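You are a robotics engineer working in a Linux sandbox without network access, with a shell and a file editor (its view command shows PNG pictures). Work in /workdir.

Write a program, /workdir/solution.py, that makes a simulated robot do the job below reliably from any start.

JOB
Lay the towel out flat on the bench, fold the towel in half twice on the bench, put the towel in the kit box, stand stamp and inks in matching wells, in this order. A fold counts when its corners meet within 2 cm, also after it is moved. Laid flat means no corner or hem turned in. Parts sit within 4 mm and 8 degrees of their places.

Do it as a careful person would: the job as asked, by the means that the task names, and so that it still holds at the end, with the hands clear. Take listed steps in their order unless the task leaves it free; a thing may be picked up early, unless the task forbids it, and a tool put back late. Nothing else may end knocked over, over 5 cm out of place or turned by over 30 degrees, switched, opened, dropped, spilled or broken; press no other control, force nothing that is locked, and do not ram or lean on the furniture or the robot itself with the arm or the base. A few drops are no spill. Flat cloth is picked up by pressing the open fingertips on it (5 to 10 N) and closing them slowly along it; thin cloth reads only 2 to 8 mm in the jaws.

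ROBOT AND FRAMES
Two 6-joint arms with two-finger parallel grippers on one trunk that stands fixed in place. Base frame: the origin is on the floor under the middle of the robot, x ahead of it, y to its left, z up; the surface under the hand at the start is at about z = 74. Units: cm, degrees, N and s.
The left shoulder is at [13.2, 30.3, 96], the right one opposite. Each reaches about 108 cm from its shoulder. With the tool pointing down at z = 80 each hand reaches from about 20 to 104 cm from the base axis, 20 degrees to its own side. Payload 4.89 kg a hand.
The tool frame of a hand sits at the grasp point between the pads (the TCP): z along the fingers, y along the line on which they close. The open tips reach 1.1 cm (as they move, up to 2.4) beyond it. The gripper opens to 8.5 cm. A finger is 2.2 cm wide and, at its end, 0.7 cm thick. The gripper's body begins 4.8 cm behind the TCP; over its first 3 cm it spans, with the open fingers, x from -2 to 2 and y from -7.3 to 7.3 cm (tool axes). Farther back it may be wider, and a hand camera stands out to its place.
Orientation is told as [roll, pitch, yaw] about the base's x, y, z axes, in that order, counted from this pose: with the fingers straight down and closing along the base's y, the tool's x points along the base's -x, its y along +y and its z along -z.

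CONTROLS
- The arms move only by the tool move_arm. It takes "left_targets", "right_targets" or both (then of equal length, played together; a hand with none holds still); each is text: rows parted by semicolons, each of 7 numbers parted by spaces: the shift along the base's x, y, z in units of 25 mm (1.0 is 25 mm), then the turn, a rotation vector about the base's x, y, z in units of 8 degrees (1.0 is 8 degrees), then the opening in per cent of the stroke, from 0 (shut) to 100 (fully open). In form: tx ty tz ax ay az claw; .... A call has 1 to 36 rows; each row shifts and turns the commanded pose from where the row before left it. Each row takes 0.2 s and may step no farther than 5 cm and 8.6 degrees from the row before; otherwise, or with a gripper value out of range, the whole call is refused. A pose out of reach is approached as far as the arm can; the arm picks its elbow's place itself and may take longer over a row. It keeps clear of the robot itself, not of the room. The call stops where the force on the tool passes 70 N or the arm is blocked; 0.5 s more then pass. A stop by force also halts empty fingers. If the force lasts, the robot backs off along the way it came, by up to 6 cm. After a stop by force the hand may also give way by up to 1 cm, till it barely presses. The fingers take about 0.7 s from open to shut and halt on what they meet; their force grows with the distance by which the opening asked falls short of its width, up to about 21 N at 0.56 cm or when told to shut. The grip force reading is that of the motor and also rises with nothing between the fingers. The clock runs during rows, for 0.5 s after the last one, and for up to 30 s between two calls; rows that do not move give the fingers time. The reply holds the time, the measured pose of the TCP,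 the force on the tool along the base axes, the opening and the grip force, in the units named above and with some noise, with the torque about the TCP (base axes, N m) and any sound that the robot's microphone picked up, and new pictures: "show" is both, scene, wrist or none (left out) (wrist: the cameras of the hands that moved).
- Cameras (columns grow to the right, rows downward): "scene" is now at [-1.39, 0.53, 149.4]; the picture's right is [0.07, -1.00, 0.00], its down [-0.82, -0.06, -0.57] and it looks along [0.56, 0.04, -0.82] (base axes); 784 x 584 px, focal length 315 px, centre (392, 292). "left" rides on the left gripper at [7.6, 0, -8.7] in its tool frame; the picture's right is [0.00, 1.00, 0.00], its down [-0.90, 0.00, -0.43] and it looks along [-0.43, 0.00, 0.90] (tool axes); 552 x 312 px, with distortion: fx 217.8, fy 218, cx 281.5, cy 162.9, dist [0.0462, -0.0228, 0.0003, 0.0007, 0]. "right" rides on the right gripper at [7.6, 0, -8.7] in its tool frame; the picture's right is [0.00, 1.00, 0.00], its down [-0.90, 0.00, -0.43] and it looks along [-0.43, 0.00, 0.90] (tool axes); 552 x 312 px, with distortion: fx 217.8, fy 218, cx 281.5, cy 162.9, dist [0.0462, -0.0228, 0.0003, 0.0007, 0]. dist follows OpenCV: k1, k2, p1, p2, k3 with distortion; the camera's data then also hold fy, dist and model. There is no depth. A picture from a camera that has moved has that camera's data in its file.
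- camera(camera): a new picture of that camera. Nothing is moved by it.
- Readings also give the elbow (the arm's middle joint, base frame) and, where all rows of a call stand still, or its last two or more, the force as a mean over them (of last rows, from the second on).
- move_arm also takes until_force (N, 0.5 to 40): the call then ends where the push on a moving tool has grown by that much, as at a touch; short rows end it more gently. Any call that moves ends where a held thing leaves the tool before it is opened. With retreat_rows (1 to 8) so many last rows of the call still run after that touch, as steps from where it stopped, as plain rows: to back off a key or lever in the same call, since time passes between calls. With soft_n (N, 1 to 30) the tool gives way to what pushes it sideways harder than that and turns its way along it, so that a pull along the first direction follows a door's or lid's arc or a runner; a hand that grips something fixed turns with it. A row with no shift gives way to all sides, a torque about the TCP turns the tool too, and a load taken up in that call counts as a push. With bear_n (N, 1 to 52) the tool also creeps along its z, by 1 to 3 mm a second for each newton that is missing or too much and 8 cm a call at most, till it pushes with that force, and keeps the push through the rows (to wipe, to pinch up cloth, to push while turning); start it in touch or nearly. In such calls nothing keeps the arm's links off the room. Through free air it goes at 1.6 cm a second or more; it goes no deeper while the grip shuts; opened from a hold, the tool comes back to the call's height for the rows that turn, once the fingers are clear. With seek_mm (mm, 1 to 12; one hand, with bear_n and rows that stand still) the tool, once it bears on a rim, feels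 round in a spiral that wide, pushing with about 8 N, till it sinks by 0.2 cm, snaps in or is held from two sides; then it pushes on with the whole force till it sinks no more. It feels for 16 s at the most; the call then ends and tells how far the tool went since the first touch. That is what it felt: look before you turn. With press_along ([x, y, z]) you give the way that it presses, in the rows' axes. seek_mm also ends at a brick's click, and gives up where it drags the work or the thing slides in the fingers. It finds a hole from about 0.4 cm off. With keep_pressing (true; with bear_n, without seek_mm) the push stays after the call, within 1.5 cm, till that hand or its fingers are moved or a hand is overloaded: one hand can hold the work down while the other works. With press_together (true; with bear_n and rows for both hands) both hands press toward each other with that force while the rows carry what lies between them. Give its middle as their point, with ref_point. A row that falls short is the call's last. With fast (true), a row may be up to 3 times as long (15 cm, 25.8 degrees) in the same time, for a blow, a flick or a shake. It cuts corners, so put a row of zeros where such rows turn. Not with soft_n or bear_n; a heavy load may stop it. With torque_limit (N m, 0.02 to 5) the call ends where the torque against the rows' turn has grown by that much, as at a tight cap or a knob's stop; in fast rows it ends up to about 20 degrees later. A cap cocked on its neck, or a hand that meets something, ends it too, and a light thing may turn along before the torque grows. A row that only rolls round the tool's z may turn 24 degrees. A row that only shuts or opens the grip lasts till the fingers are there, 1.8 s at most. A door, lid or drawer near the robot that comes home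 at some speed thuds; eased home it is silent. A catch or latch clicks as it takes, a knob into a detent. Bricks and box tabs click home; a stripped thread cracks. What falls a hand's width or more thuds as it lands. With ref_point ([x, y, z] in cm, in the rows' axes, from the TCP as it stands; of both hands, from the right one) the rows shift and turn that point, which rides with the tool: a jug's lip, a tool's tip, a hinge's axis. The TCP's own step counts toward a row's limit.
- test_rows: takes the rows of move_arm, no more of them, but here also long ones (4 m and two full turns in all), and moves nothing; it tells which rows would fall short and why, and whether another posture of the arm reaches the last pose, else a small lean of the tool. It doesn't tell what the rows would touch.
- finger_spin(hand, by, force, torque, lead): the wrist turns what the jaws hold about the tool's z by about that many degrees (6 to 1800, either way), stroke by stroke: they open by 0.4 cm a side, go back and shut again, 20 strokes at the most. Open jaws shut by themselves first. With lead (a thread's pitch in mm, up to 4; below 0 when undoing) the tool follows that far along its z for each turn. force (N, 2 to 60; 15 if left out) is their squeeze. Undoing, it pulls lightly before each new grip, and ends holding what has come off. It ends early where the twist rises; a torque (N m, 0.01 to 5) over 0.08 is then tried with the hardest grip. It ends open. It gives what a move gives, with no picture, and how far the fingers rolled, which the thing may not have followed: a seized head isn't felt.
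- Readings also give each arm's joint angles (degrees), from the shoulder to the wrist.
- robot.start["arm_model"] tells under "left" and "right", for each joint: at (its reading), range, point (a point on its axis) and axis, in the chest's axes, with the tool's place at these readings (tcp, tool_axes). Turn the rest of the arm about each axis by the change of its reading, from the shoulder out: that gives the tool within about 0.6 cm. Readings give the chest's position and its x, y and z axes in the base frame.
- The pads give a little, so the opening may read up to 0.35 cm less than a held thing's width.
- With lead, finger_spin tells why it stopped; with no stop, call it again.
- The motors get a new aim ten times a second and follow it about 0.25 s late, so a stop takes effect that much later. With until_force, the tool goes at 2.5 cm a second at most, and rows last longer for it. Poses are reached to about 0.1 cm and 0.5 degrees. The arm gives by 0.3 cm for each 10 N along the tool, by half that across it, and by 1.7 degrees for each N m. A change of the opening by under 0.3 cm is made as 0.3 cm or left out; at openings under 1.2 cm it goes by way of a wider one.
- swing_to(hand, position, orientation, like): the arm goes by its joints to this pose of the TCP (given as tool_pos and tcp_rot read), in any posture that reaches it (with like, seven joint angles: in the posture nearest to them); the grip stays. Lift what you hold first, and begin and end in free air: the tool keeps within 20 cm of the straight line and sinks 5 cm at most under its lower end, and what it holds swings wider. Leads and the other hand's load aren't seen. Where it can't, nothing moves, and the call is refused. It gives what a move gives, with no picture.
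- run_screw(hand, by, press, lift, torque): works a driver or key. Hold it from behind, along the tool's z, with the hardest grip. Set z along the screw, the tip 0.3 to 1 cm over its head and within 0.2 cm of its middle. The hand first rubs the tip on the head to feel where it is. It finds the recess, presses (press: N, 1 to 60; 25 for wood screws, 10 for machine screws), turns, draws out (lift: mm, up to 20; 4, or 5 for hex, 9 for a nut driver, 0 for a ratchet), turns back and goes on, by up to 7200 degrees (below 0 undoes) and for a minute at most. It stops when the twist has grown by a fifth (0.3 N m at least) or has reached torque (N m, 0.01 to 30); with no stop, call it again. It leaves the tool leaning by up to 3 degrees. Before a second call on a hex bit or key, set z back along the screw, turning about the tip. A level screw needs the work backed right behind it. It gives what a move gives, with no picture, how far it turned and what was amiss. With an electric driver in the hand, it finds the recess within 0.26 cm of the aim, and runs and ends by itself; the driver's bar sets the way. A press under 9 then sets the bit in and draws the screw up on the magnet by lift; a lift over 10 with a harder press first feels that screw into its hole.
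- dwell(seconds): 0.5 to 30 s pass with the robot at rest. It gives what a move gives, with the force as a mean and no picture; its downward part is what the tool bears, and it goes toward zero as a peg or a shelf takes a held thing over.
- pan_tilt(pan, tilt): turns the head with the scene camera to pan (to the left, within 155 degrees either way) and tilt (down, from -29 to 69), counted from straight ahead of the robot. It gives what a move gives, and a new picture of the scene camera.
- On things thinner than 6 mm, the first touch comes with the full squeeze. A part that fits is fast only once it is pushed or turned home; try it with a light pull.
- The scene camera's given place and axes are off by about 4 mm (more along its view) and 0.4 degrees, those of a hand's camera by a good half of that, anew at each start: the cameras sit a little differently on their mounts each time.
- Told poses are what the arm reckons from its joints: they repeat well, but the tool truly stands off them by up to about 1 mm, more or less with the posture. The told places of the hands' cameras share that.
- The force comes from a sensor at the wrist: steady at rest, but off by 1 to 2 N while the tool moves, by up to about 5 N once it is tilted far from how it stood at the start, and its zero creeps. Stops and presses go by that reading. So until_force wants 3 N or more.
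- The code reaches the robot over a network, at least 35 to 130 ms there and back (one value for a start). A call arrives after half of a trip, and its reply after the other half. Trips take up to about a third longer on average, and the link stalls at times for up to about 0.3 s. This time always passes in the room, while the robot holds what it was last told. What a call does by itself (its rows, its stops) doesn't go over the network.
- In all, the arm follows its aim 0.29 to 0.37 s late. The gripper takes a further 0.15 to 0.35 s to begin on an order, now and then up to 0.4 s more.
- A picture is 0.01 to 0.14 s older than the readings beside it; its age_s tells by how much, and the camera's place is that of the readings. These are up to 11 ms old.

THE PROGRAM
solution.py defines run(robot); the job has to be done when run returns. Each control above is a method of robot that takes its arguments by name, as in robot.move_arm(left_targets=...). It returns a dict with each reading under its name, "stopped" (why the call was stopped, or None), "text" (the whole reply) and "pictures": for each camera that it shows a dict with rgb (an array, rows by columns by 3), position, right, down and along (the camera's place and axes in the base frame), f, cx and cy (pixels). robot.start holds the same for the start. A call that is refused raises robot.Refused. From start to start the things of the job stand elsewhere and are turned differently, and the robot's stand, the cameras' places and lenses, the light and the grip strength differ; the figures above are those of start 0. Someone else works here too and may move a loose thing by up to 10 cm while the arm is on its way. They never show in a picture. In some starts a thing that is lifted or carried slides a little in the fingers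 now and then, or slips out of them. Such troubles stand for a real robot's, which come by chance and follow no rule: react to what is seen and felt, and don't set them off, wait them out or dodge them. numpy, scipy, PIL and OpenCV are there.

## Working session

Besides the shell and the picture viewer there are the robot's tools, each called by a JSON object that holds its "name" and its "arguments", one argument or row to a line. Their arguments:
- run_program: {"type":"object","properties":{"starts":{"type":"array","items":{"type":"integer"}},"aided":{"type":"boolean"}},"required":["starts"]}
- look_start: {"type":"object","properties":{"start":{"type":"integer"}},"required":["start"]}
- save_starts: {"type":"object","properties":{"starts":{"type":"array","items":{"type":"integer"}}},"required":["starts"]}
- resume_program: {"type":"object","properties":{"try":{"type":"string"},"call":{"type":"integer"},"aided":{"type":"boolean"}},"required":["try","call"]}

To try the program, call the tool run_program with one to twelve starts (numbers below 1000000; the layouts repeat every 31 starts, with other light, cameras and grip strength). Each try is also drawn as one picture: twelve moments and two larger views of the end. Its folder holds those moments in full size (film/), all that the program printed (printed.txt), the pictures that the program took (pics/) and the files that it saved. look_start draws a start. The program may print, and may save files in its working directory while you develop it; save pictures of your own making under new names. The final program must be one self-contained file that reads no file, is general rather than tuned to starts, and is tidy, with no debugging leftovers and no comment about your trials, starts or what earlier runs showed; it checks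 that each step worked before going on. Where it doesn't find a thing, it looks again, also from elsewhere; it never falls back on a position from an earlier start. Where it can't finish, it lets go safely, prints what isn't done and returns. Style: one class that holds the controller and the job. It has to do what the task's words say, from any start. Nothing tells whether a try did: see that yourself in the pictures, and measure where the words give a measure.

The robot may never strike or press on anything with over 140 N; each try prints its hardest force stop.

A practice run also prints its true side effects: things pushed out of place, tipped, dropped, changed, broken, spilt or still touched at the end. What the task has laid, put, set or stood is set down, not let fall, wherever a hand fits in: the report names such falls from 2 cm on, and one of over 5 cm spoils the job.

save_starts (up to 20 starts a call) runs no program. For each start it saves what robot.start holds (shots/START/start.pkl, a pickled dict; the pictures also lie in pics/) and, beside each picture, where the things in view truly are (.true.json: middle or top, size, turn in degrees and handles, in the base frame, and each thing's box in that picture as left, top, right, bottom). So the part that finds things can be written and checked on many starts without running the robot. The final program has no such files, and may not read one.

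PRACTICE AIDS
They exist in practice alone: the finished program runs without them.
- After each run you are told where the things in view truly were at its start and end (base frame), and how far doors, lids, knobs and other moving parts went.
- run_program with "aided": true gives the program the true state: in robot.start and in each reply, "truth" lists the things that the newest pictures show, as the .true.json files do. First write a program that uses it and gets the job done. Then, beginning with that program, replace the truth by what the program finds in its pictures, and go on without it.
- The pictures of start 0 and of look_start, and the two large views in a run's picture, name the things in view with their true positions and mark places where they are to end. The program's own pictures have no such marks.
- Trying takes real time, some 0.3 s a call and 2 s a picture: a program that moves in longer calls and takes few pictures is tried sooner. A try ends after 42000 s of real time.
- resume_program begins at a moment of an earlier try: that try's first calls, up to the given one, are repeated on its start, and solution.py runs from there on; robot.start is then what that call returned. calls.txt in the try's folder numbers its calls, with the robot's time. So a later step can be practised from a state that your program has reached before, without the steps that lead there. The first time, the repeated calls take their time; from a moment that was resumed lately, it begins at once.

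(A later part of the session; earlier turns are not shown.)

```bash
cd /workdir && wc -l src/* && cat src/00_head.py src/10_arm.py
```

```text
   145 src/00_head.py
   296 src/10_arm.py
   165 src/20_see.py
   224 src/30_survey.py
   193 src/40_towel_see.py
   440 src/50_towel_hold.py
   116 src/55_smooth.py
   282 src/60_fold.py
   190 src/70_parts.py
  2051 total
"""Lay a towel flat, fold it twice, put it in the kit box, then seat the stamp and the inks.

Units are cm, degrees and N, in the base frame.  A hand's pose is six numbers: the point where
its shut fingertips meet, its yaw, and its lean (a level vector toward which the fingers point,
as long as the angle by which they leave the vertical).
"""
from itertools import combinations, permutations, product
from types import SimpleNamespace

import cv2
import numpy as np
from scipy import ndimage
from scipy.spatial.transform import Rotation

HANDS = ("left", "right")
SIDE = {"left": 1.0, "right": -1.0}
OTHER = {"left": "right", "right": "left"}
NEAR, FAR = -1, 1               # the towel's two long sides, and the ways toward them

BENCH_Z = 74.0
STROKE = 8.5                    # widest opening of the jaws
TIP = 2.4                       # from the TCP to the shut fingertips
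CAMERA_MOUNT = (-7.6, 0.0, 8.7 + TIP)   # a hand's camera, from its fingertips
FINGERTIP_HALVES = (0.9, 0.5)   # of the end face of the shut fingers
WRIST_RANGE = 168.0
MAX_LEAN = 42.0                 # at the bench; with more, the forearm comes down on things
TRUNK_FRONT = 26.0              # a wrist stays ahead of this
ARM_GAP = 2.5                   # least room between the two arms
ROOM = (15.0, 135.0, -105.0, 115.0)     # x and y bounds of the bench map
WOOD = np.array([1.17, 1.0, 0.815])     # the bench's colour in a balanced picture
WOOD_WARMTH = 0.35

TOWEL_LONG, TOWEL_SHORT = 47.3, 34.4
TOWEL_AREA = TOWEL_LONG * TOWEL_SHORT
TOWEL_DIAGONAL = float(np.hypot(TOWEL_LONG, TOWEL_SHORT))
PAD_LONG, PAD_SHORT = TOWEL_LONG / 2, TOWEL_SHORT / 2      # the towel, folded twice
LAYER = 0.1                     # thickness of the cloth under a fingertip
FIRM = 0.135                    # jaws narrower than this hold cloth by its very edge
DOUBLED = 0.225                 # jaws wider than this hold more than one layer
FOURFOLD = (0.28, 0.8)          # jaws between these widths clamp four layers
OUTLINE_STEP = 0.2
PATCH = np.array(list(product(np.linspace(-0.5, 0.5, 9), repeat=2)))    # points all over a unit square
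BITES = (2.6, 3.0, 3.8, 4.8)    # how much of a corner a pinch takes in, try after try
TRAIL_WIDTHS = (7, 10, 13, 14, 14, 12, 10, 8, 6)    # room beside a trailed towel, tail to head
FLING = ((-24, 0), (-16, 0), (-8, 0), (0, 0), (0, -2), (-7, -9), (-14, -17), (-17, -20))    # ahead, up
HOVER = 0.12                    # of a smoothing finger above the cloth
GRIP_INSET = 2.2                # of a pinch from the end of a crease
RIDGE_OPENING, RIDGE_FORCE = 4.6, 10
RESTING_OPENING = 2.8
STRIP_TOLERANCE, PAD_TOLERANCE = 2.0, 2.0
RUCK_LIFT, RUCK_GRIPS = 3.9, (1.3, 1.5, 1.7)
TAUTNESS = 0.014                # by this share a carried crease is stretched
CREASE_BIAS = {1: 0.3, 2: 0.5}              # makes up for the lower half's longer way round the crease
BAY_REACH = 11.0                # from the middle of the bay to where the crease is let go
# Way still to go, and height: each a share of the hanging length and some cm.  Then the tilt.
LANDING = ((1, 15, 1, 2, 0), (1, -3, 1, -6, 10), (0, 0, 0, 1.1, 30))
BAY_LANDING = ((1, 7, 1, 1.5, 0), (1, 0, 1, -0.5, 0), (0.2, 0.5, 0.36, 0, 0), (0, 0, 0, 1.5, 0))
SWING = ((0.39, 0), (0, 0), (0.5, 0.125), (1, 1))      # shares ahead and down

WELL_PITCH, STAMP_PITCH = 5.4, 5.8
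WELL_Z = BENCH_Z + 2.3          # top of the insert that holds the wells
RING_RADIUS = 2.47
CAP_RADIUS = 1.8
POT_HEIGHT = 4.9
STAMP_SIDE, BLOCK_HEIGHT, STAMP_HEIGHT = 3.8, 2.7, 6.3
KNOB_RADIUS = 1.28
TRAY_Z = BENCH_Z + 0.5          # floor of the tray, and of the box
BOX_HALF, BOX_DEPTH = 14.5, 3.1
BAY_HALVES = np.array([13.8, 10.5])     # of the box's compartment for the towel
INKS = ("red", "yellow", "green", "blue")
PART_HEIGHT = {"stamp": STAMP_HEIGHT, **dict.fromkeys(INKS, POT_HEIGHT)}
GRIP_HEIGHT = {"stamp": BLOCK_HEIGHT, **dict.fromkeys(INKS, 2.4)}    # fingertips above a part's foot


class KitJob:
    """Controls the two arms and carries out the job."""

    def __init__(self, robot):
        self.robot = robot
        self.state = dict(robot.start)
        self.opening = {hand: self.state[hand + "_grip_width"] for hand in HANDS}
        self.arms = {hand: self.measure_arm(robot.start["arm_model"][hand]) for hand in HANDS}
        self.mount_error = {"left": np.zeros(3), "right": np.zeros(3), "scene": np.zeros(3)}
        self.wood_seen = {camera: [] for camera in self.mount_error}
        self.bench = None
        self.box = None
        self.parts = {}
        self.done = []
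        self.site = None
        self.towel_near = None
        self.misses = []
        self.laid = []

    # ------------------------------------------------------------------ small geometry

    @staticmethod
    def changed(record, **fields):
        return SimpleNamespace(**{**vars(record), **fields})

    @staticmethod
    def unit(vector):
        vector = np.asarray(vector, float)
        return vector / np.maximum(np.linalg.norm(vector, axis=-1, keepdims=True), 1e-9)

    @staticmethod
    def heading(vector):
        return float(np.degrees(np.arctan2(vector[1], vector[0])))

    @staticmethod
    def toward(degrees):
        return np.array([np.cos(np.radians(degrees)), np.sin(np.radians(degrees))])

    @staticmethod
    def leftward(vector):
        return np.array([-vector[1], vector[0]])

    @staticmethod
    def wrap(degrees, period=360.0):
        return (degrees + period / 2) % period - period / 2

    @staticmethod
    def gap(a, b):
        return float(np.linalg.norm(np.asarray(a)[:2] - np.asarray(b)[:2]))

    @staticmethod
    def at(point, z, yaw, lean=(0.0, 0.0)):
        return np.array([point[0], point[1], z, yaw, lean[0], lean[1]], float)

    @staticmethod
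    def shifted(pose, by=(0.0, 0.0), z=None):
        pose = np.array(pose, float)
        pose[:2] += by
        if z is not None:
            pose[2] = z
        return pose

    @staticmethod
    def raised(pose, by):
        return pose + [0, 0, by, 0, 0, 0]

    def arc(self, first, last, profile):
        """Poses between two others, each given by its share of the way and its height."""
        return [self.shifted(first + share * (last - first), z=BENCH_Z + height)
                for share, height in profile]

    # ------------------------------------------------------------------ arm model

    def measure_arm(self, model):
        """Link lengths and offsets of one arm, from the robot's own description."""
        points = np.array(model["point"]) + self.state["chest position"]
        normal = np.array(model["axis"][1])
        base, shoulder, _, elbow, wrist, _, flange = points

        def in_plane(vector):
            return np.linalg.norm(vector - normal * (vector @ normal))

        tcp = np.array(model["tcp"]) + self.state["chest position"]
        knuckle = (flange - wrist) @ model["axis"][5]
        return SimpleNamespace(
            base=base, upper=in_plane(elbow - shoulder), fore=in_plane(wrist - elbow),
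            offset=(points[5] - base) @ normal, knuckle=abs(knuckle),
            hand=abs((tcp - wrist) @ model["axis"][6]) + TIP)

    @staticmethod
    def turn_of(pose):
        lean = Rotation.from_rotvec([pose[5], -pose[4], 0.0], degrees=True)
        return lean * Rotation.from_euler("z", pose[3], degrees=True)

    def fingers_of(self, pose):
        angle = np.radians(np.hypot(pose[4], pose[5]))
        return np.append(np.sin(angle) * self.unit(pose[4:6]), -np.cos(angle))

    def pose_of(self, tip, turn):
        fingers = turn.apply([0.0, 0.0, -1.0])
        lean = np.degrees(np.arccos(np.clip(-fingers[2], -1, 1))) * self.unit(fingers[:2])
        pose = self.at(tip, tip[2], 0.0, lean)
        pose[3] = (self.turn_of(pose).inv() * turn).as_rotvec(degrees=True)[2]
        return pose

    def pose(self, hand):
        """The hand's present pose, with its yaw counted the way that the wrist can turn."""
        turn = Rotation.from_euler("xyz", self.state[hand + "_tcp_rot"], degrees=True)
        tip = self.state[hand + "_tool_pos"] + turn.apply([0.0, 0.0, -TIP])
        return self.unwound(hand, self.pose_of(tip, turn))

    def unwound(self, hand, pose):
        joints = self.posture(hand, pose)
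        about = joints.bearing + joints.twist
        return self.at(pose, pose[2], about + self.wrap(pose[3] - about), pose[4:6])

    def posture(self, hand, pose):
        """Where the arm's joints are for a pose, and how much reach it has to spare."""
        arm = self.arms[hand]
        fingers = self.fingers_of(pose)
        knuckle = pose[:3] - arm.hand * fingers
        out = (knuckle - arm.base)[:2]
        skew = np.arcsin(np.clip(arm.offset / np.linalg.norm(out), -1, 1))
        bearing = self.heading(out) - np.degrees(skew)
        ahead = np.append(self.toward(bearing), 0.0)
        normal = np.append(self.toward(bearing + 90), 0.0)
        forward = self.unit(np.cross(fingers, normal))
        corner = knuckle - arm.knuckle * forward
        wrist = corner - arm.offset * normal
        span = np.linalg.norm(wrist - arm.base)
        cosine = (arm.upper ** 2 + span ** 2 - arm.fore ** 2) / (2 * arm.upper * span)
        rise = np.arctan2(wrist[2] - arm.base[2], (wrist - arm.base) @ ahead)
        rise += np.arccos(np.clip(cosine, -1, 1))
        elbow = arm.base + arm.upper * (np.cos(rise) * ahead + [0.0, 0.0, np.sin(rise)])
        return SimpleNamespace(bearing=bearing, spare=arm.upper + arm.fore - span, elbow=elbow,
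                               wrist=wrist, corner=corner, knuckle=knuckle,
                               inboard=arm.offset * normal,
                               cramped=span < 25 or (wrist - arm.base) @ ahead < 15,
                               twist=-self.heading(self.turn_of(pose).inv().apply(forward)))

    def reachable(self, hand, pose):
        return self.posture(hand, pose).spare >= 0.7

    def comfortable(self, hand, pose, spare=1.2):
        """Whether the arm takes a pose with room to spare, in its joints and from the wall."""
        joints = self.posture(hand, pose)
        return (joints.spare >= spare and abs(joints.twist) < WRIST_RANGE and not joints.cramped
                and not self.overhang(hand, pose))

    def overhang(self, hand, pose):
        """By how much a hand is too near the bench's far edge, where a wall may stand."""
        if self.bench is None or pose[:2] @ self.bench.back < self.bench.depth - 35:
            return 0.0
        joints = self.posture(hand, pose)
        bulges = pose[:3] + self.turn_of(pose).apply([CAMERA_MOUNT, (0, 3, 8), (0, -3, 8)])
        bulges = np.vstack([bulges, joints.knuckle, joints.corner])
        return max((bulges[:, :2] @ self.bench.back).max() + 6.0 - self.bench.depth, 0.0)

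    def allowed(self, hand, pose):
        """The nearest pose that is within reach and clear of the wall."""
        pose = self.leaned(hand, pose)
        excess = self.overhang(hand, pose)
        return self.shifted(pose, -excess * self.bench.back) if excess else pose

    def leaned(self, hand, pose, way=None):
        """The pose, leaning just as far as the arm needs (outward unless told), else drawn in."""
        if self.reachable(hand, pose):
            return pose
        outward = self.unit(pose[:2] - self.arms[hand].base[:2])
        way = outward if way is None else way
        along, most = pose[4:6] @ way, np.clip(MAX_LEAN + pose[2] - BENCH_Z - 2, MAX_LEAN, 76)
        room = max(np.sqrt(max(along ** 2 + most ** 2 - pose[4:6] @ pose[4:6], 0)) - along, 0)

        def eased(amount):
            inward, lean = -max(amount - room, 0) * outward, min(amount, room) * way
            return pose + [*inward, 0, 0, *lean]

        low, high = 0.0, room + 30
        for _ in range(9):
            middle = (low + high) / 2
            low, high = (low, middle) if self.reachable(hand, eased(middle)) else (middle, high)
        return eased(high)

    def body(self, hand, pose, opening):
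        """Spheres (x, y, z, radius) that cover the arm and its hand."""
        joints, base = self.posture(hand, pose), self.arms[hand].base
        turn = self.turn_of(pose)
        camera_side, closing, back = turn.apply([[-1, 0, 0], [0, 1, 0], [0, 0, 1]])
        tip, inboard = pose[:3], joints.inboard
        limbs = [(base + inboard, joints.elbow + inboard, 7.5),
                 (joints.elbow + inboard, joints.elbow, 7.5),
                 (joints.elbow, joints.wrist, 5.0),
                 (joints.wrist - 0.1 * inboard, joints.corner, 5.0),
                 (1.2 * joints.corner - 0.2 * joints.knuckle, joints.knuckle, 4.7),
                 (joints.knuckle + 2 * back, tip + 11 * back, 4.7),
                 (tip + 11.5 * back - 2.5 * camera_side, tip + 12 * back + 8 * camera_side, 3.0)]
        for sign in (-1, 1):
            root = tip + 8 * back + sign * (2.5 + 0.3 * opening) * closing
            limbs.append((tip + back + sign * opening / 2 * closing, root, 2.2))
        spheres = []
        for start, end, radius in limbs:
            count = int(np.linalg.norm(end - start) / (0.6 * radius)) + 2
            spheres += [[*centre, radius] for centre in np.linspace(start, end, count)]
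        return np.array(spheres)

    def headroom(self, pose, opening):
        """How far a hand, apart from its fingertips, stays above the bench and what is on it."""
        half = opening / 2
        stations = [(1.1, half + 1.3, 3.0), (2.0, half + 3.0, 5.0), (2.0, 6.4 + 0.22 * half, 8.5),
                    (4.3, 2.5, 11.0)]
        outline = ndimage.zoom(stations, (2.5, 1), order=1)
        points = [(a * x, b * y, z) for x, y, z in outline for a in (-1, 1) for b in (-1, 1)]
        points += [(x, y, z) for x, z in ((-5.5, 10.0), (-9.8, 11.0)) for y in (-2.4, 2.4)]
        points = pose[:3] + self.turn_of(pose).apply(points)
        return float((points[:, 2] - self.ground(points, 1.0)).min())

    def ground(self, points, radius):
        """The height of what lies under these points, or this near to them."""
        return np.select([self.depth_in_bay(points) > radius, self.depth_in_box(points) > -radius,
                          self.clearance(points) < radius, self.on_bench(points) > -radius],
                         [TRAY_Z, TRAY_Z + BOX_DEPTH, TRAY_Z + STAMP_HEIGHT, BENCH_Z])

    def manageable(self, hand, pose, before=None):
        """Whether the arm takes a pose clear of everything, without unwinding its wrist on the way."""
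        joints = self.posture(hand, pose)
        if joints.spare < 0.9 or before is not None and abs(joints.twist - self.posture(hand, before).twist) > 180:
            return False
        bulges = np.array([joints.knuckle, joints.corner, joints.wrist])
        return (joints.knuckle[0] > TRUNK_FRONT and self.comfortable(hand, pose, 0.9)
                and (pose[2] > BENCH_Z + 15 or self.headroom(pose, 2.0) > 0.7
                     and (bulges[:, 2] - self.ground(bulges, 8.0)).min() > 9))

    def room_between(self, poses, opening=4.0):
        """The clear distance between the two arms at these poses."""
        return self.apart(*(self.body(hand, poses[hand], opening) for hand in HANDS))

    @staticmethod
    def apart(first, second):
        distance = np.linalg.norm(first[:, None, :3] - second[None, :, :3], axis=2)
        return float((distance - first[:, None, 3] - second[None, :, 3]).min())

    def cheapest(self, options, opening):
        """Of each hand's options (a pose and a cost), the best that keep the arms apart, or None."""
        bodies = {}
        for choice in sorted(product(*options.values()), key=lambda both: sum(o.cost for o in both)):
            for hand, option in zip(options, choice):
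                if id(option) not in bodies:
                    bodies[id(option)] = self.body(hand, option.pose, opening)
            if len(choice) == 1 or self.apart(*(bodies[id(option)] for option in choice)) > ARM_GAP:
                return dict(zip(options, choice))
        return None

    # ------------------------------------------------------------------ motion

    def call(self, control, **arguments):
        reply = getattr(self.robot, control)(**arguments)
        self.state.update(reply)
        return reply

    def send(self, rows, **options):
        targets = {hand + "_targets": "; ".join(" ".join(f"{value:.4f}" for value in row)
                                                for row in own) for hand, own in rows.items()}
        return self.call("move_arm", **targets, **options)

    def rows_along(self, hand, poses):
        turns = Rotation.concatenate([self.turn_of(pose) for pose in poses])
        tcp = poses[:, :3] - TIP * turns.apply([0.0, 0.0, -1.0])
        steps = (turns[1:] * turns[:-1].inv()).as_rotvec(degrees=True)
        claw = np.full(len(steps), np.clip(100 * self.opening[hand] / STROKE, 0, 100))
        return np.column_stack([np.diff(tcp, axis=0) / 2.5, steps / 8, claw])

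    def timed(self, paths, step, ease):
        """Turn waypoints into one pose a row, in step for both hands and smoothed over `ease`."""
        routes = {}
        for hand, waypoints in paths.items():
            stops = [self.pose(hand)]
            stops += [self.unwound(hand, self.allowed(hand, pose)) for pose in waypoints]
            legs = [np.linspace(a, b, 13)[1:] for a, b in zip(stops, stops[1:])]
            routes[hand] = np.array(stops[:1] + [self.allowed(hand, p) for p in np.vstack(legs)])
        effort = 1e-6
        for hand, route in routes.items():
            rows = self.rows_along(hand, route)
            effort = np.maximum(effort, np.linalg.norm(rows[:, :3], axis=1) * 2.5 / step)
            effort = np.maximum(effort, np.linalg.norm(rows[:, 3:6], axis=1))
        clock = np.concatenate([[0.0], np.cumsum(effort)])
        ticks = np.linspace(0.0, clock[-1], int(np.ceil(clock[-1])) + 1)
        ticks = np.pad(ticks, ease - 1, mode="edge")
        window = np.ones(ease) / ease
        return {hand: np.column_stack([np.convolve(np.interp(ticks, clock, column), window, "valid")
                                       for column in route.T]) for hand, route in routes.items()}

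    def move(self, paths, step=4.5, ease=2, opening=None, **options):
        """Lead each hand through its waypoints.  True if nothing stopped it and it got there."""
        if opening is not None:
            self.opening.update({hand: opening for hand in paths})
        routes = self.timed(paths, step, ease)
        for first in range(0, len(next(iter(routes.values()))) - 1, 35):
            rows = {}
            for hand, route in routes.items():
                part = route[first + 1:first + 36]
                part = part + np.outer(np.linspace(1, 0, len(part) + 1)[1:],
                                       self.pose(hand) - route[first])
                rows[hand] = self.rows_along(hand, np.vstack([self.pose(hand), part, part[-1]]))
            try:
                if self.send(rows, **options)["stopped"]:
                    return False
            except self.robot.Refused:
                return False
        return all(np.linalg.norm(self.pose(hand)[:3] - route[-1, :3]) < 1.5
                   for hand, route in routes.items())

    def play(self, paths, counts, **options):
        """Lead each hand through its waypoints in one call, with so many rows to each."""
        clock, rows = np.cumsum([0, *counts]), {}
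        for hand, path in paths.items():
            columns = [np.interp(range(clock[-1] + 1), clock, column)
                       for column in np.vstack([self.pose(hand), path]).T]
            rows[hand] = self.rows_along(hand, np.column_stack(columns))
        return self.send(rows, **options)

    def go(self, paths, **options):
        """A move that has to arrive."""
        if not self.move(paths, **options):
            raise RuntimeError(self.state["stopped"] or "a hand did not get to its place")

    def set_jaws(self, hands, opening):
        self.opening.update({hand: opening for hand in hands})
        self.send({hand: [[0, 0, 0, 0, 0, 0, 100 * opening / STROKE]] for hand in hands})

    def width(self, hand):
        return self.state[hand + "_grip_width"]

    def risen(self, hand, z):
        """The hand's pose, upright and at least this high."""
        pose = self.pose(hand)
        return self.at(pose, max(pose[2], z), pose[3])

    def travel(self, goals, over=BENCH_Z + 12, **options):
        """Take empty hands to their goals, high enough to pass over all that is on the bench."""
        def paths():
            return {hand: [self.risen(hand, over), self.shifted(goal, z=max(goal[2], over)), goal]
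                    for hand, goal in goals.items()}

        if len(goals) == 1:
            self.make_way(*paths().popitem())
        if not self.move(paths(), **options):
            if self.state["stopped"]:
                raise RuntimeError(self.state["stopped"])
            self.park(*(hand for hand in HANDS if hand not in self.holding()))
            self.go(paths(), **options)

    def make_way(self, hand, waypoints):
        """Park the idle arm if it stands in the way of the working one."""
        idle, stops = OTHER[hand], [self.pose(hand), *waypoints]
        poses = np.vstack([np.linspace(a, b, 5) for a, b in zip(stops, stops[1:])])
        room = min(self.room_between({hand: self.leaned(hand, pose), idle: self.pose(idle)}, STROKE)
                   for pose in poses)
        if room < 6 and idle not in self.holding():
            self.park(idle)

    def parked(self, hand):
        aside = 14.0 if hand == "left" else 4.0
        return self.at(self.arms[hand].base[:2] + [42.0, aside], BENCH_Z + 26, 0.0)

    def park(self, *hands):
        self.go({hand: [self.risen(hand, BENCH_Z + 14), self.parked(hand)] for hand in hands})
```

```bash
cd /workdir && cat src/60_fold.py
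```

```text
    # ------------------------------------------------------------------ folding and boxing
    # Both hands pinch up the ends of a crease and lift it, so that the two halves hang side by
    # side.  Drawn along as they come down, the hems trail out evenly and lie on each other.

    def inspect(self, long, short, tolerance):
        """The outline of the folded towel, which has to be a clean rectangle of this size."""
        shape = self.find_towel(20 + 0.68 * long)
        if min(max(self.misfit(shape, *size)) for size in permutations((long, short))) > tolerance:
            raise RuntimeError("the towel's corners don't meet")
        return shape

    def crease_of(self, shape, heading, layers):
        """The line to lift an outline by, across the side that runs most nearly along a heading."""
        corners = self.box_round(shape).corners
        sides = np.roll(corners, -1, axis=0) - corners
        sides = (sides - np.roll(sides, 2, axis=0)) / 2
        heading += self.wrap(self.heading(max(sides, key=np.linalg.norm)) - heading, 90)
        length, width = ((sides @ self.toward(heading + turn)).max() for turn in (0, 90))
        return self.crease_at(corners.mean(axis=0), heading, length, width, layers)

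    def crease_at(self, centre, heading, length, width, layers):
        """The middle line of a towel that is to be halved, with the length that will hang from it."""
        return SimpleNamespace(middle=centre, heading=heading, layers=layers, sense=0,
                               span=width - 2 * GRIP_INSET, drop=(length - RIDGE_OPENING) / 2)

    def crease_after(self, crease, berth):
        """The next line to lift the towel by, once it is halved onto a berth."""
        if crease.layers == 2:
            return self.changed(crease, middle=berth.end, heading=berth.heading, layers=4)
        return self.crease_at(self.middle_on(crease, berth), berth.heading + 90, crease.span + 2 * GRIP_INSET,
                              crease.drop + RIDGE_OPENING / 2 + 0.3, 2)

    def middle_on(self, crease, berth):
        return berth.end - (crease.drop / 2 - 1) * self.toward(berth.heading)

    def fold_lengthwise(self, shape):
        """Fold the flat towel into a long strip.  Gives the crease for the second fold."""
        missing = self.box_round(shape).missing
        plan = self.plan_lift(self.crease_of(shape, self.site.angle, 1))
        self.pick_up(plan, self.pinch_ridge)
        self.fly(plan, self.swing_down)
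        self.release_ridge()
        self.find_box()
        self.mark_obstacles()
        crease = self.crease_of(self.inspect(TOWEL_LONG, PAD_SHORT, STRIP_TOLERANCE), plan.berth.heading + 90, 2)
        # The fuller of the two upper corners is the one to go underneath: it is less apt to turn in.
        return self.changed(crease, sense=np.sign(missing @ [1, -1, 1, -1]))

    def fold_across(self, crease):
        """Fold the strip in half and open the hands at its crease.  Gives the way on into the box."""
        plan = self.plan_lift(crease)
        self.pick_up(plan, self.pinch_ruck)
        self.fly(plan, self.swing_down)
        self.ease_jaws(plan.berth.heading, RESTING_OPENING)
        self.call("dwell", seconds=3.0)
        self.check_pad(plan)
        return plan

    def check_pad(self, plan):
        """See from where the hands are that no layer has fallen out of the folded towel."""
        shape = self.silhouette([self.picture(hand) for hand in HANDS], self.towel_near, 25, 0.15)
        return shape

    def box_towel(self, plan):
        """Lift the folded towel by its last crease into the bay, and see that it lies inside."""
        self.ease_jaws(plan.berth.heading, 0.0)
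        self.fly(plan.sequel, self.draw_down)
        self.release_ridge()
        self.find_box()
        shape = self.inspect(PAD_LONG, PAD_SHORT, PAD_TOLERANCE)
        if self.depth_in_bay(shape.outline).min() < -1.0:
            raise RuntimeError("the towel hangs over the wall of the box")

    def berths_in_bay(self):
        """The ways into the bay: over a wall, which keeps the hems trailing, or else straight down."""
        return [SimpleNamespace(end=self.box.bay + BAY_REACH * way, heading=self.heading(way),
                                floor=TRAY_Z, profile=BAY_LANDING[skip:], trouble=6.0 * skip)
                for skip in (0, 1) for way in (-self.box.along, self.box.along)]

    def berths_on_bench(self, crease):
        """Free places to lay a crease within reach of both hands, the handiest first."""
        ends = self.bench.grid.points[::3, ::3, :2].reshape(-1, 2)
        ends = ends[(np.linalg.norm(ends - crease.middle, axis=1) < 45) & (self.elbow_room(ends) > 0)]
        run, berths = crease.drop + LANDING[0][1] - 3, []
        for turn in range(-180, 180, 15):
            way, along = self.toward(crease.heading + turn), self.toward(crease.heading + turn + 90)
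            patch = (PATCH * [run + 2, crease.span + 2 * GRIP_INSET] - [run / 2 - 1, 0]) @ [way, along]
            again = self.crease_after(crease, SimpleNamespace(end=ends, heading=crease.heading + turn)).middle
            margins = [self.elbow_room(ends[:, None] + patch).min(axis=1) - 2.5]
            for hand, arm in self.arms.items():
                own = ends + SIDE[hand] * along[1] * crease.span / 2 * along - arm.base[:2]
                spans = np.linalg.norm([own, own - run * way], axis=2)
                margins += [*0.6 * (100 - spans), *0.6 * (spans - 32),
                            0.5 * (92 - np.linalg.norm(again - arm.base[:2], axis=1))]
            trouble = (np.exp(-0.6 * np.array(margins)).sum(axis=0)
                       + np.linalg.norm(ends - run * way - crease.middle, axis=1) / 300
                       + (self.wrap(turn, 180) / (90 * crease.layers)) ** 2)
            best = trouble.argmin()
            if margins[0][best] > -2:
                berths.append(SimpleNamespace(end=ends[best], heading=crease.heading + turn,
                                              floor=BENCH_Z, profile=LANDING, trouble=trouble[best]))
        return sorted(berths, key=lambda berth: berth.trouble)[:12]

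    @staticmethod
    def strain(hold):
        return sum(grip.cost for grip in hold.values())

    def holds_on(self, crease):
        """The ways for both hands to stand on the ends of a crease, the most upright first."""
        line, holds = np.array([*crease.middle, BENCH_Z + 1.0, crease.heading, 0.0]), []
        for side in (1, -1):
            ways = [[list(self.leanings(hand, SimpleNamespace(offset=side * SIDE[hand] * crease.span / 2,
                                                              turn=turn, pose=None), line))
                     for turn in (-90, 90)] for hand in HANDS]
            holds += [self.cheapest(dict(zip(HANDS, options)), RIDGE_OPENING) for options in product(*ways)]
        return sorted(filter(None, holds), key=self.strain)

    def leanings(self, hand, grip, line):
        """The ways to hold one end of a line (x, y, z, heading, wished tilt) after the grip's last pose.

        The fingers lean along the line, nearly as they pinched it, and tilt round it.
        """
        way = self.toward(line[3])
        along = self.leftward(way)
        if grip.pose is None:
            before = []
            options = [dict(lean=lean, pinched=lean, tilt=0, cost=(lean / 20) ** 2) for lean in range(-35, 36, 7)]
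        else:
            before = [grip.pose]
            options = [dict(lean=grip.pinched + bend, tilt=tilt,
                            cost=(bend / 12) ** 2 + ((tilt - line[4]) / 45) ** 2 + ((tilt - grip.tilt) / 70) ** 2)
                       for bend, tilt in product((0, -9, 9, -18, 18), grip.tilt + np.arange(-30, 31, 10))]
        for option in options:
            upright = self.at(line[:2] + grip.offset * along, line[2], line[3] + grip.turn, option["lean"] * along)
            tilting = self.turn_of(self.at(line, 0.0, 0.0, -option["tilt"] * way))
            pose = self.unwound(hand, self.pose_of(upright[:3], tilting * self.turn_of(upright)))
            if self.manageable(hand, pose, *before):
                yield self.changed(grip, pose=pose, **option)

    def flight(self, crease, berth, turn):
        """The lines by which a crease rises, turns by this much on its way, and lands on a berth."""
        way, heading = self.toward(berth.heading), crease.heading + turn
        sense = np.sign(way @ self.toward(heading))
        landing = [[*berth.end - (back * crease.drop + more_back) * way,
                    berth.floor + up * crease.drop + more_up, heading, sense * tilt]
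                   for back, more_back, up, more_up, tilt in berth.profile]
        count = int(max(abs(turn) / 22, self.gap(crease.middle, landing[0]) / 14)) + 1
        lines = np.linspace([*crease.middle, 0.0, crease.heading, 0.0], landing[0], 4 * count + 1)
        under = lines[:, :2] + np.multiply.outer(np.linspace(-0.5, 0.5, 7) * crease.span, self.toward(lines[:, 3] + 90).T)
        lines[:, 2] = ndimage.maximum_filter1d(self.ground(under, 3.5).max(axis=0), 7) + crease.drop + 2
        return np.vstack([lines[::4], landing])

    def plan_lift(self, crease):
        plan = self.easiest_lift(crease, self.holds_on(crease), 60.0)
        if plan is None:
            raise RuntimeError("the two hands can't carry the towel from where it lies")
        return plan

    def easiest_lift(self, crease, firsts, budget, look_ahead=True):
        """The way to lift and lay a crease that is easiest, counting the lift to follow; or None."""
        best = None
        for berth in self.berths_in_bay() if crease.layers == 4 else self.berths_on_bench(crease):
            for plan in self.flights(crease, berth, firsts, budget):
                if look_ahead and plan.cost < budget:
                    self.add_sequel(plan, budget - plan.cost)
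                if plan.cost < budget:
                    best, budget = plan, 0.9 * plan.cost - 0.3
        return best

    def add_sequel(self, plan, budget):
        """Plan the next lift too.  For the way into the box the hands stay as they are."""
        crease = self.crease_after(plan.crease, plan.berth)
        if crease.layers == 4:
            crease = self.changed(crease, heading=crease.heading + 90 * (1 - plan.sense), sense=plan.sense)
            plan.sequel = self.easiest_lift(crease, plan.holds[-1:], budget, False)
            plan.cost += plan.sequel.cost if plan.sequel else np.inf
        else:
            plan.sequel = self.easiest_lift(crease, self.holds_on(crease), min(budget, 25.0), False)
            plan.cost += plan.sequel.cost if plan.sequel else 25.0

    def flights(self, crease, berth, firsts, budget):
        """The series of holds that take a crease to a berth.

        Their sense is 1 if the half that lies ahead of the crease comes to lie underneath, else -1.
        """
        turns = {sense: self.wrap(berth.heading - crease.heading + 90 * (1 - sense)) for sense in (1, -1)}
        for (sense, turn), first in product(turns.items(), firsts):
            holds, lines = [first], self.flight(crease, berth, turn)
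            cost = berth.trouble + 2 * self.strain(first) + (turn / 120) ** 2 + 4.0 * (sense == -crease.sense)
            cost += 2.0 * (lines[:, 2].max() > TRAY_Z + STAMP_HEIGHT + crease.drop)
            while cost < budget and len(holds) <= len(lines) and abs(turn) < 150:
                holds.append(self.cheapest({hand: list(self.leanings(hand, grip, lines[len(holds) - 1]))
                                            for hand, grip in holds[-1].items()}, 1.0))
                cost += self.strain(holds[-1]) / 3 if holds[-1] else np.inf
            if cost < budget and len(holds) > len(lines):
                yield SimpleNamespace(cost=cost, holds=holds, crease=crease, berth=berth, sense=sense)

    def pick_up(self, plan, grasp):
        way = self.toward(plan.crease.heading)
        stands = {hand: self.shifted(grip.pose, -plan.sense * CREASE_BIAS[plan.crease.layers] * way)
                  for hand, grip in plan.holds[0].items()}
        self.travel({hand: self.aside(hand, stand) for hand, stand in stands.items()}, opening=RIDGE_OPENING)
        self.go({hand: [self.shifted(stand, z=BENCH_Z + 7)] for hand, stand in stands.items()})
        grasp(stands, way)

    def fly(self, plan, land):
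        """Lift the crease that the hands have pinched, and lay it on its berth."""
        self.go({hand: [self.shifted(self.pose(hand), z=BENCH_Z + 6)] for hand in HANDS}, step=1.0)
        if min(map(self.width, HANDS)) < FIRM:
            raise RuntimeError("a hand has not got hold of the towel")
        paths = {hand: np.array([hold[hand].pose for hold in plan.holds]) for hand in HANDS}
        stretch = TAUTNESS / 2 * (paths["left"] - paths["right"]) * [1, 1, 0, 0, 0, 0]
        paths = {hand: path + SIDE[hand] * stretch for hand, path in paths.items()}
        count = len(plan.berth.profile)
        self.carry({hand: path[1:-count] for hand, path in paths.items()}, step=2.0, ease=6)
        self.towel_near = self.middle_on(plan.crease, plan.berth)
        land({hand: path[-count:] for hand, path in paths.items()})

    def swing_down(self, paths):
        """Swing the hems back as they come down: landing upright, the lowest would turn under."""
        swings = {hand: [high + (low - high) * [ahead, ahead, down, ahead, ahead, ahead] for ahead, down in SWING]
                  for hand, (high, low, _) in paths.items()}
        self.carry({hand: [paths[hand][0], swing[0]] for hand, swing in swings.items()}, step=1.6, ease=5)
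        self.play({hand: self.pose(hand) + swing[1:] - swing[0] for hand, swing in swings.items()},
                  [1] * (len(SWING) - 1), fast=True)
        self.draw_down({hand: path[-1:] for hand, path in paths.items()})

    def draw_down(self, paths):
        self.carry(paths, step=1.6, ease=3)

    def aside(self, hand, pose):
        """A pose above this one, and well away from the other hand."""
        return self.at(pose[:2] + 12 * self.unit(self.parked(hand)[:2] - self.parked(OTHER[hand])[:2]),
                       BENCH_Z + 13, pose[3], pose[4:6] / 2)

    def pinch_ridge(self, poses, way, opening=RIDGE_OPENING):
        """Press the open fingertips on the cloth and gather it up between them."""
        self.go({hand: [self.shifted(pose, z=BENCH_Z + 2.5)] for hand, pose in poses.items()}, opening=opening)
        self.settle(poses)
        self.stroke(dict.fromkeys(poses, 0 * way), 0.0, RIDGE_FORCE, (4, 9, 3))

    def ease_jaws(self, heading, opening):
        """Open or shut the jaws on a laid crease by moving the upper fingers only."""
        paths = {}
        for hand in HANDS:
            pose = self.pose(hand)
            across = self.turn_of(pose).apply([0.0, 1.0, 0.0])
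            across *= -np.sign(across[:2] @ self.toward(heading))
            goal = pose + [*0.4 * (opening - self.opening[hand]) * across, 0, 0, 0]
            paths[hand] = [pose if opening else goal, goal]
            self.opening[hand] = opening
        self.play(paths, [1, 2] if opening else [2, 3])

    def pinch_ruck(self, poses, way):
        """Pinch up both layers of a halved towel.

        At the hems a pinch would take the upper layer only.  So the folded side is lifted first,
        which raises a ruck in both, and the other hand shuts on that.
        """
        first, second = sorted(HANDS, key=lambda hand: poses[hand][:2] @ self.leftward(way))
        self.opening[second] = 8.0
        for more in (0.0, 0.7, 1.2):
            self.pinch_ridge({first: poses[first]}, way, RIDGE_OPENING + more)
            pinched = self.width(first)
            self.go({first: [self.raised(self.pose(first), RUCK_LIFT)], second: [self.pose(second)]}, step=1.0)
            if self.width(first) > max(FOURFOLD[0], 0.6 * pinched):
                break
        for height in RUCK_GRIPS:
            self.go({second: [self.shifted(poses[second], z=BENCH_Z + height)]}, step=2.0, opening=8.0)
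            self.set_jaws([second], 0.0)
            if FOURFOLD[0] < self.width(second) < FOURFOLD[1] or height == RUCK_GRIPS[-1]:
                break
            self.lift([second], 2.0, opening=8.0)
            self.lift([first], 1.5, step=1.0)

    def release_ridge(self):
        """Open both hands, draw them back along the fingers, and part them."""
        self.set_jaws(HANDS, 1.8)
        poses = {hand: self.pose(hand) for hand in HANDS}
        self.move({hand: [pose - [*5.5 * self.fingers_of(pose), 0, 0, 0], self.aside(hand, pose)]
                   for hand, pose in poses.items()}, step=2.5)
```

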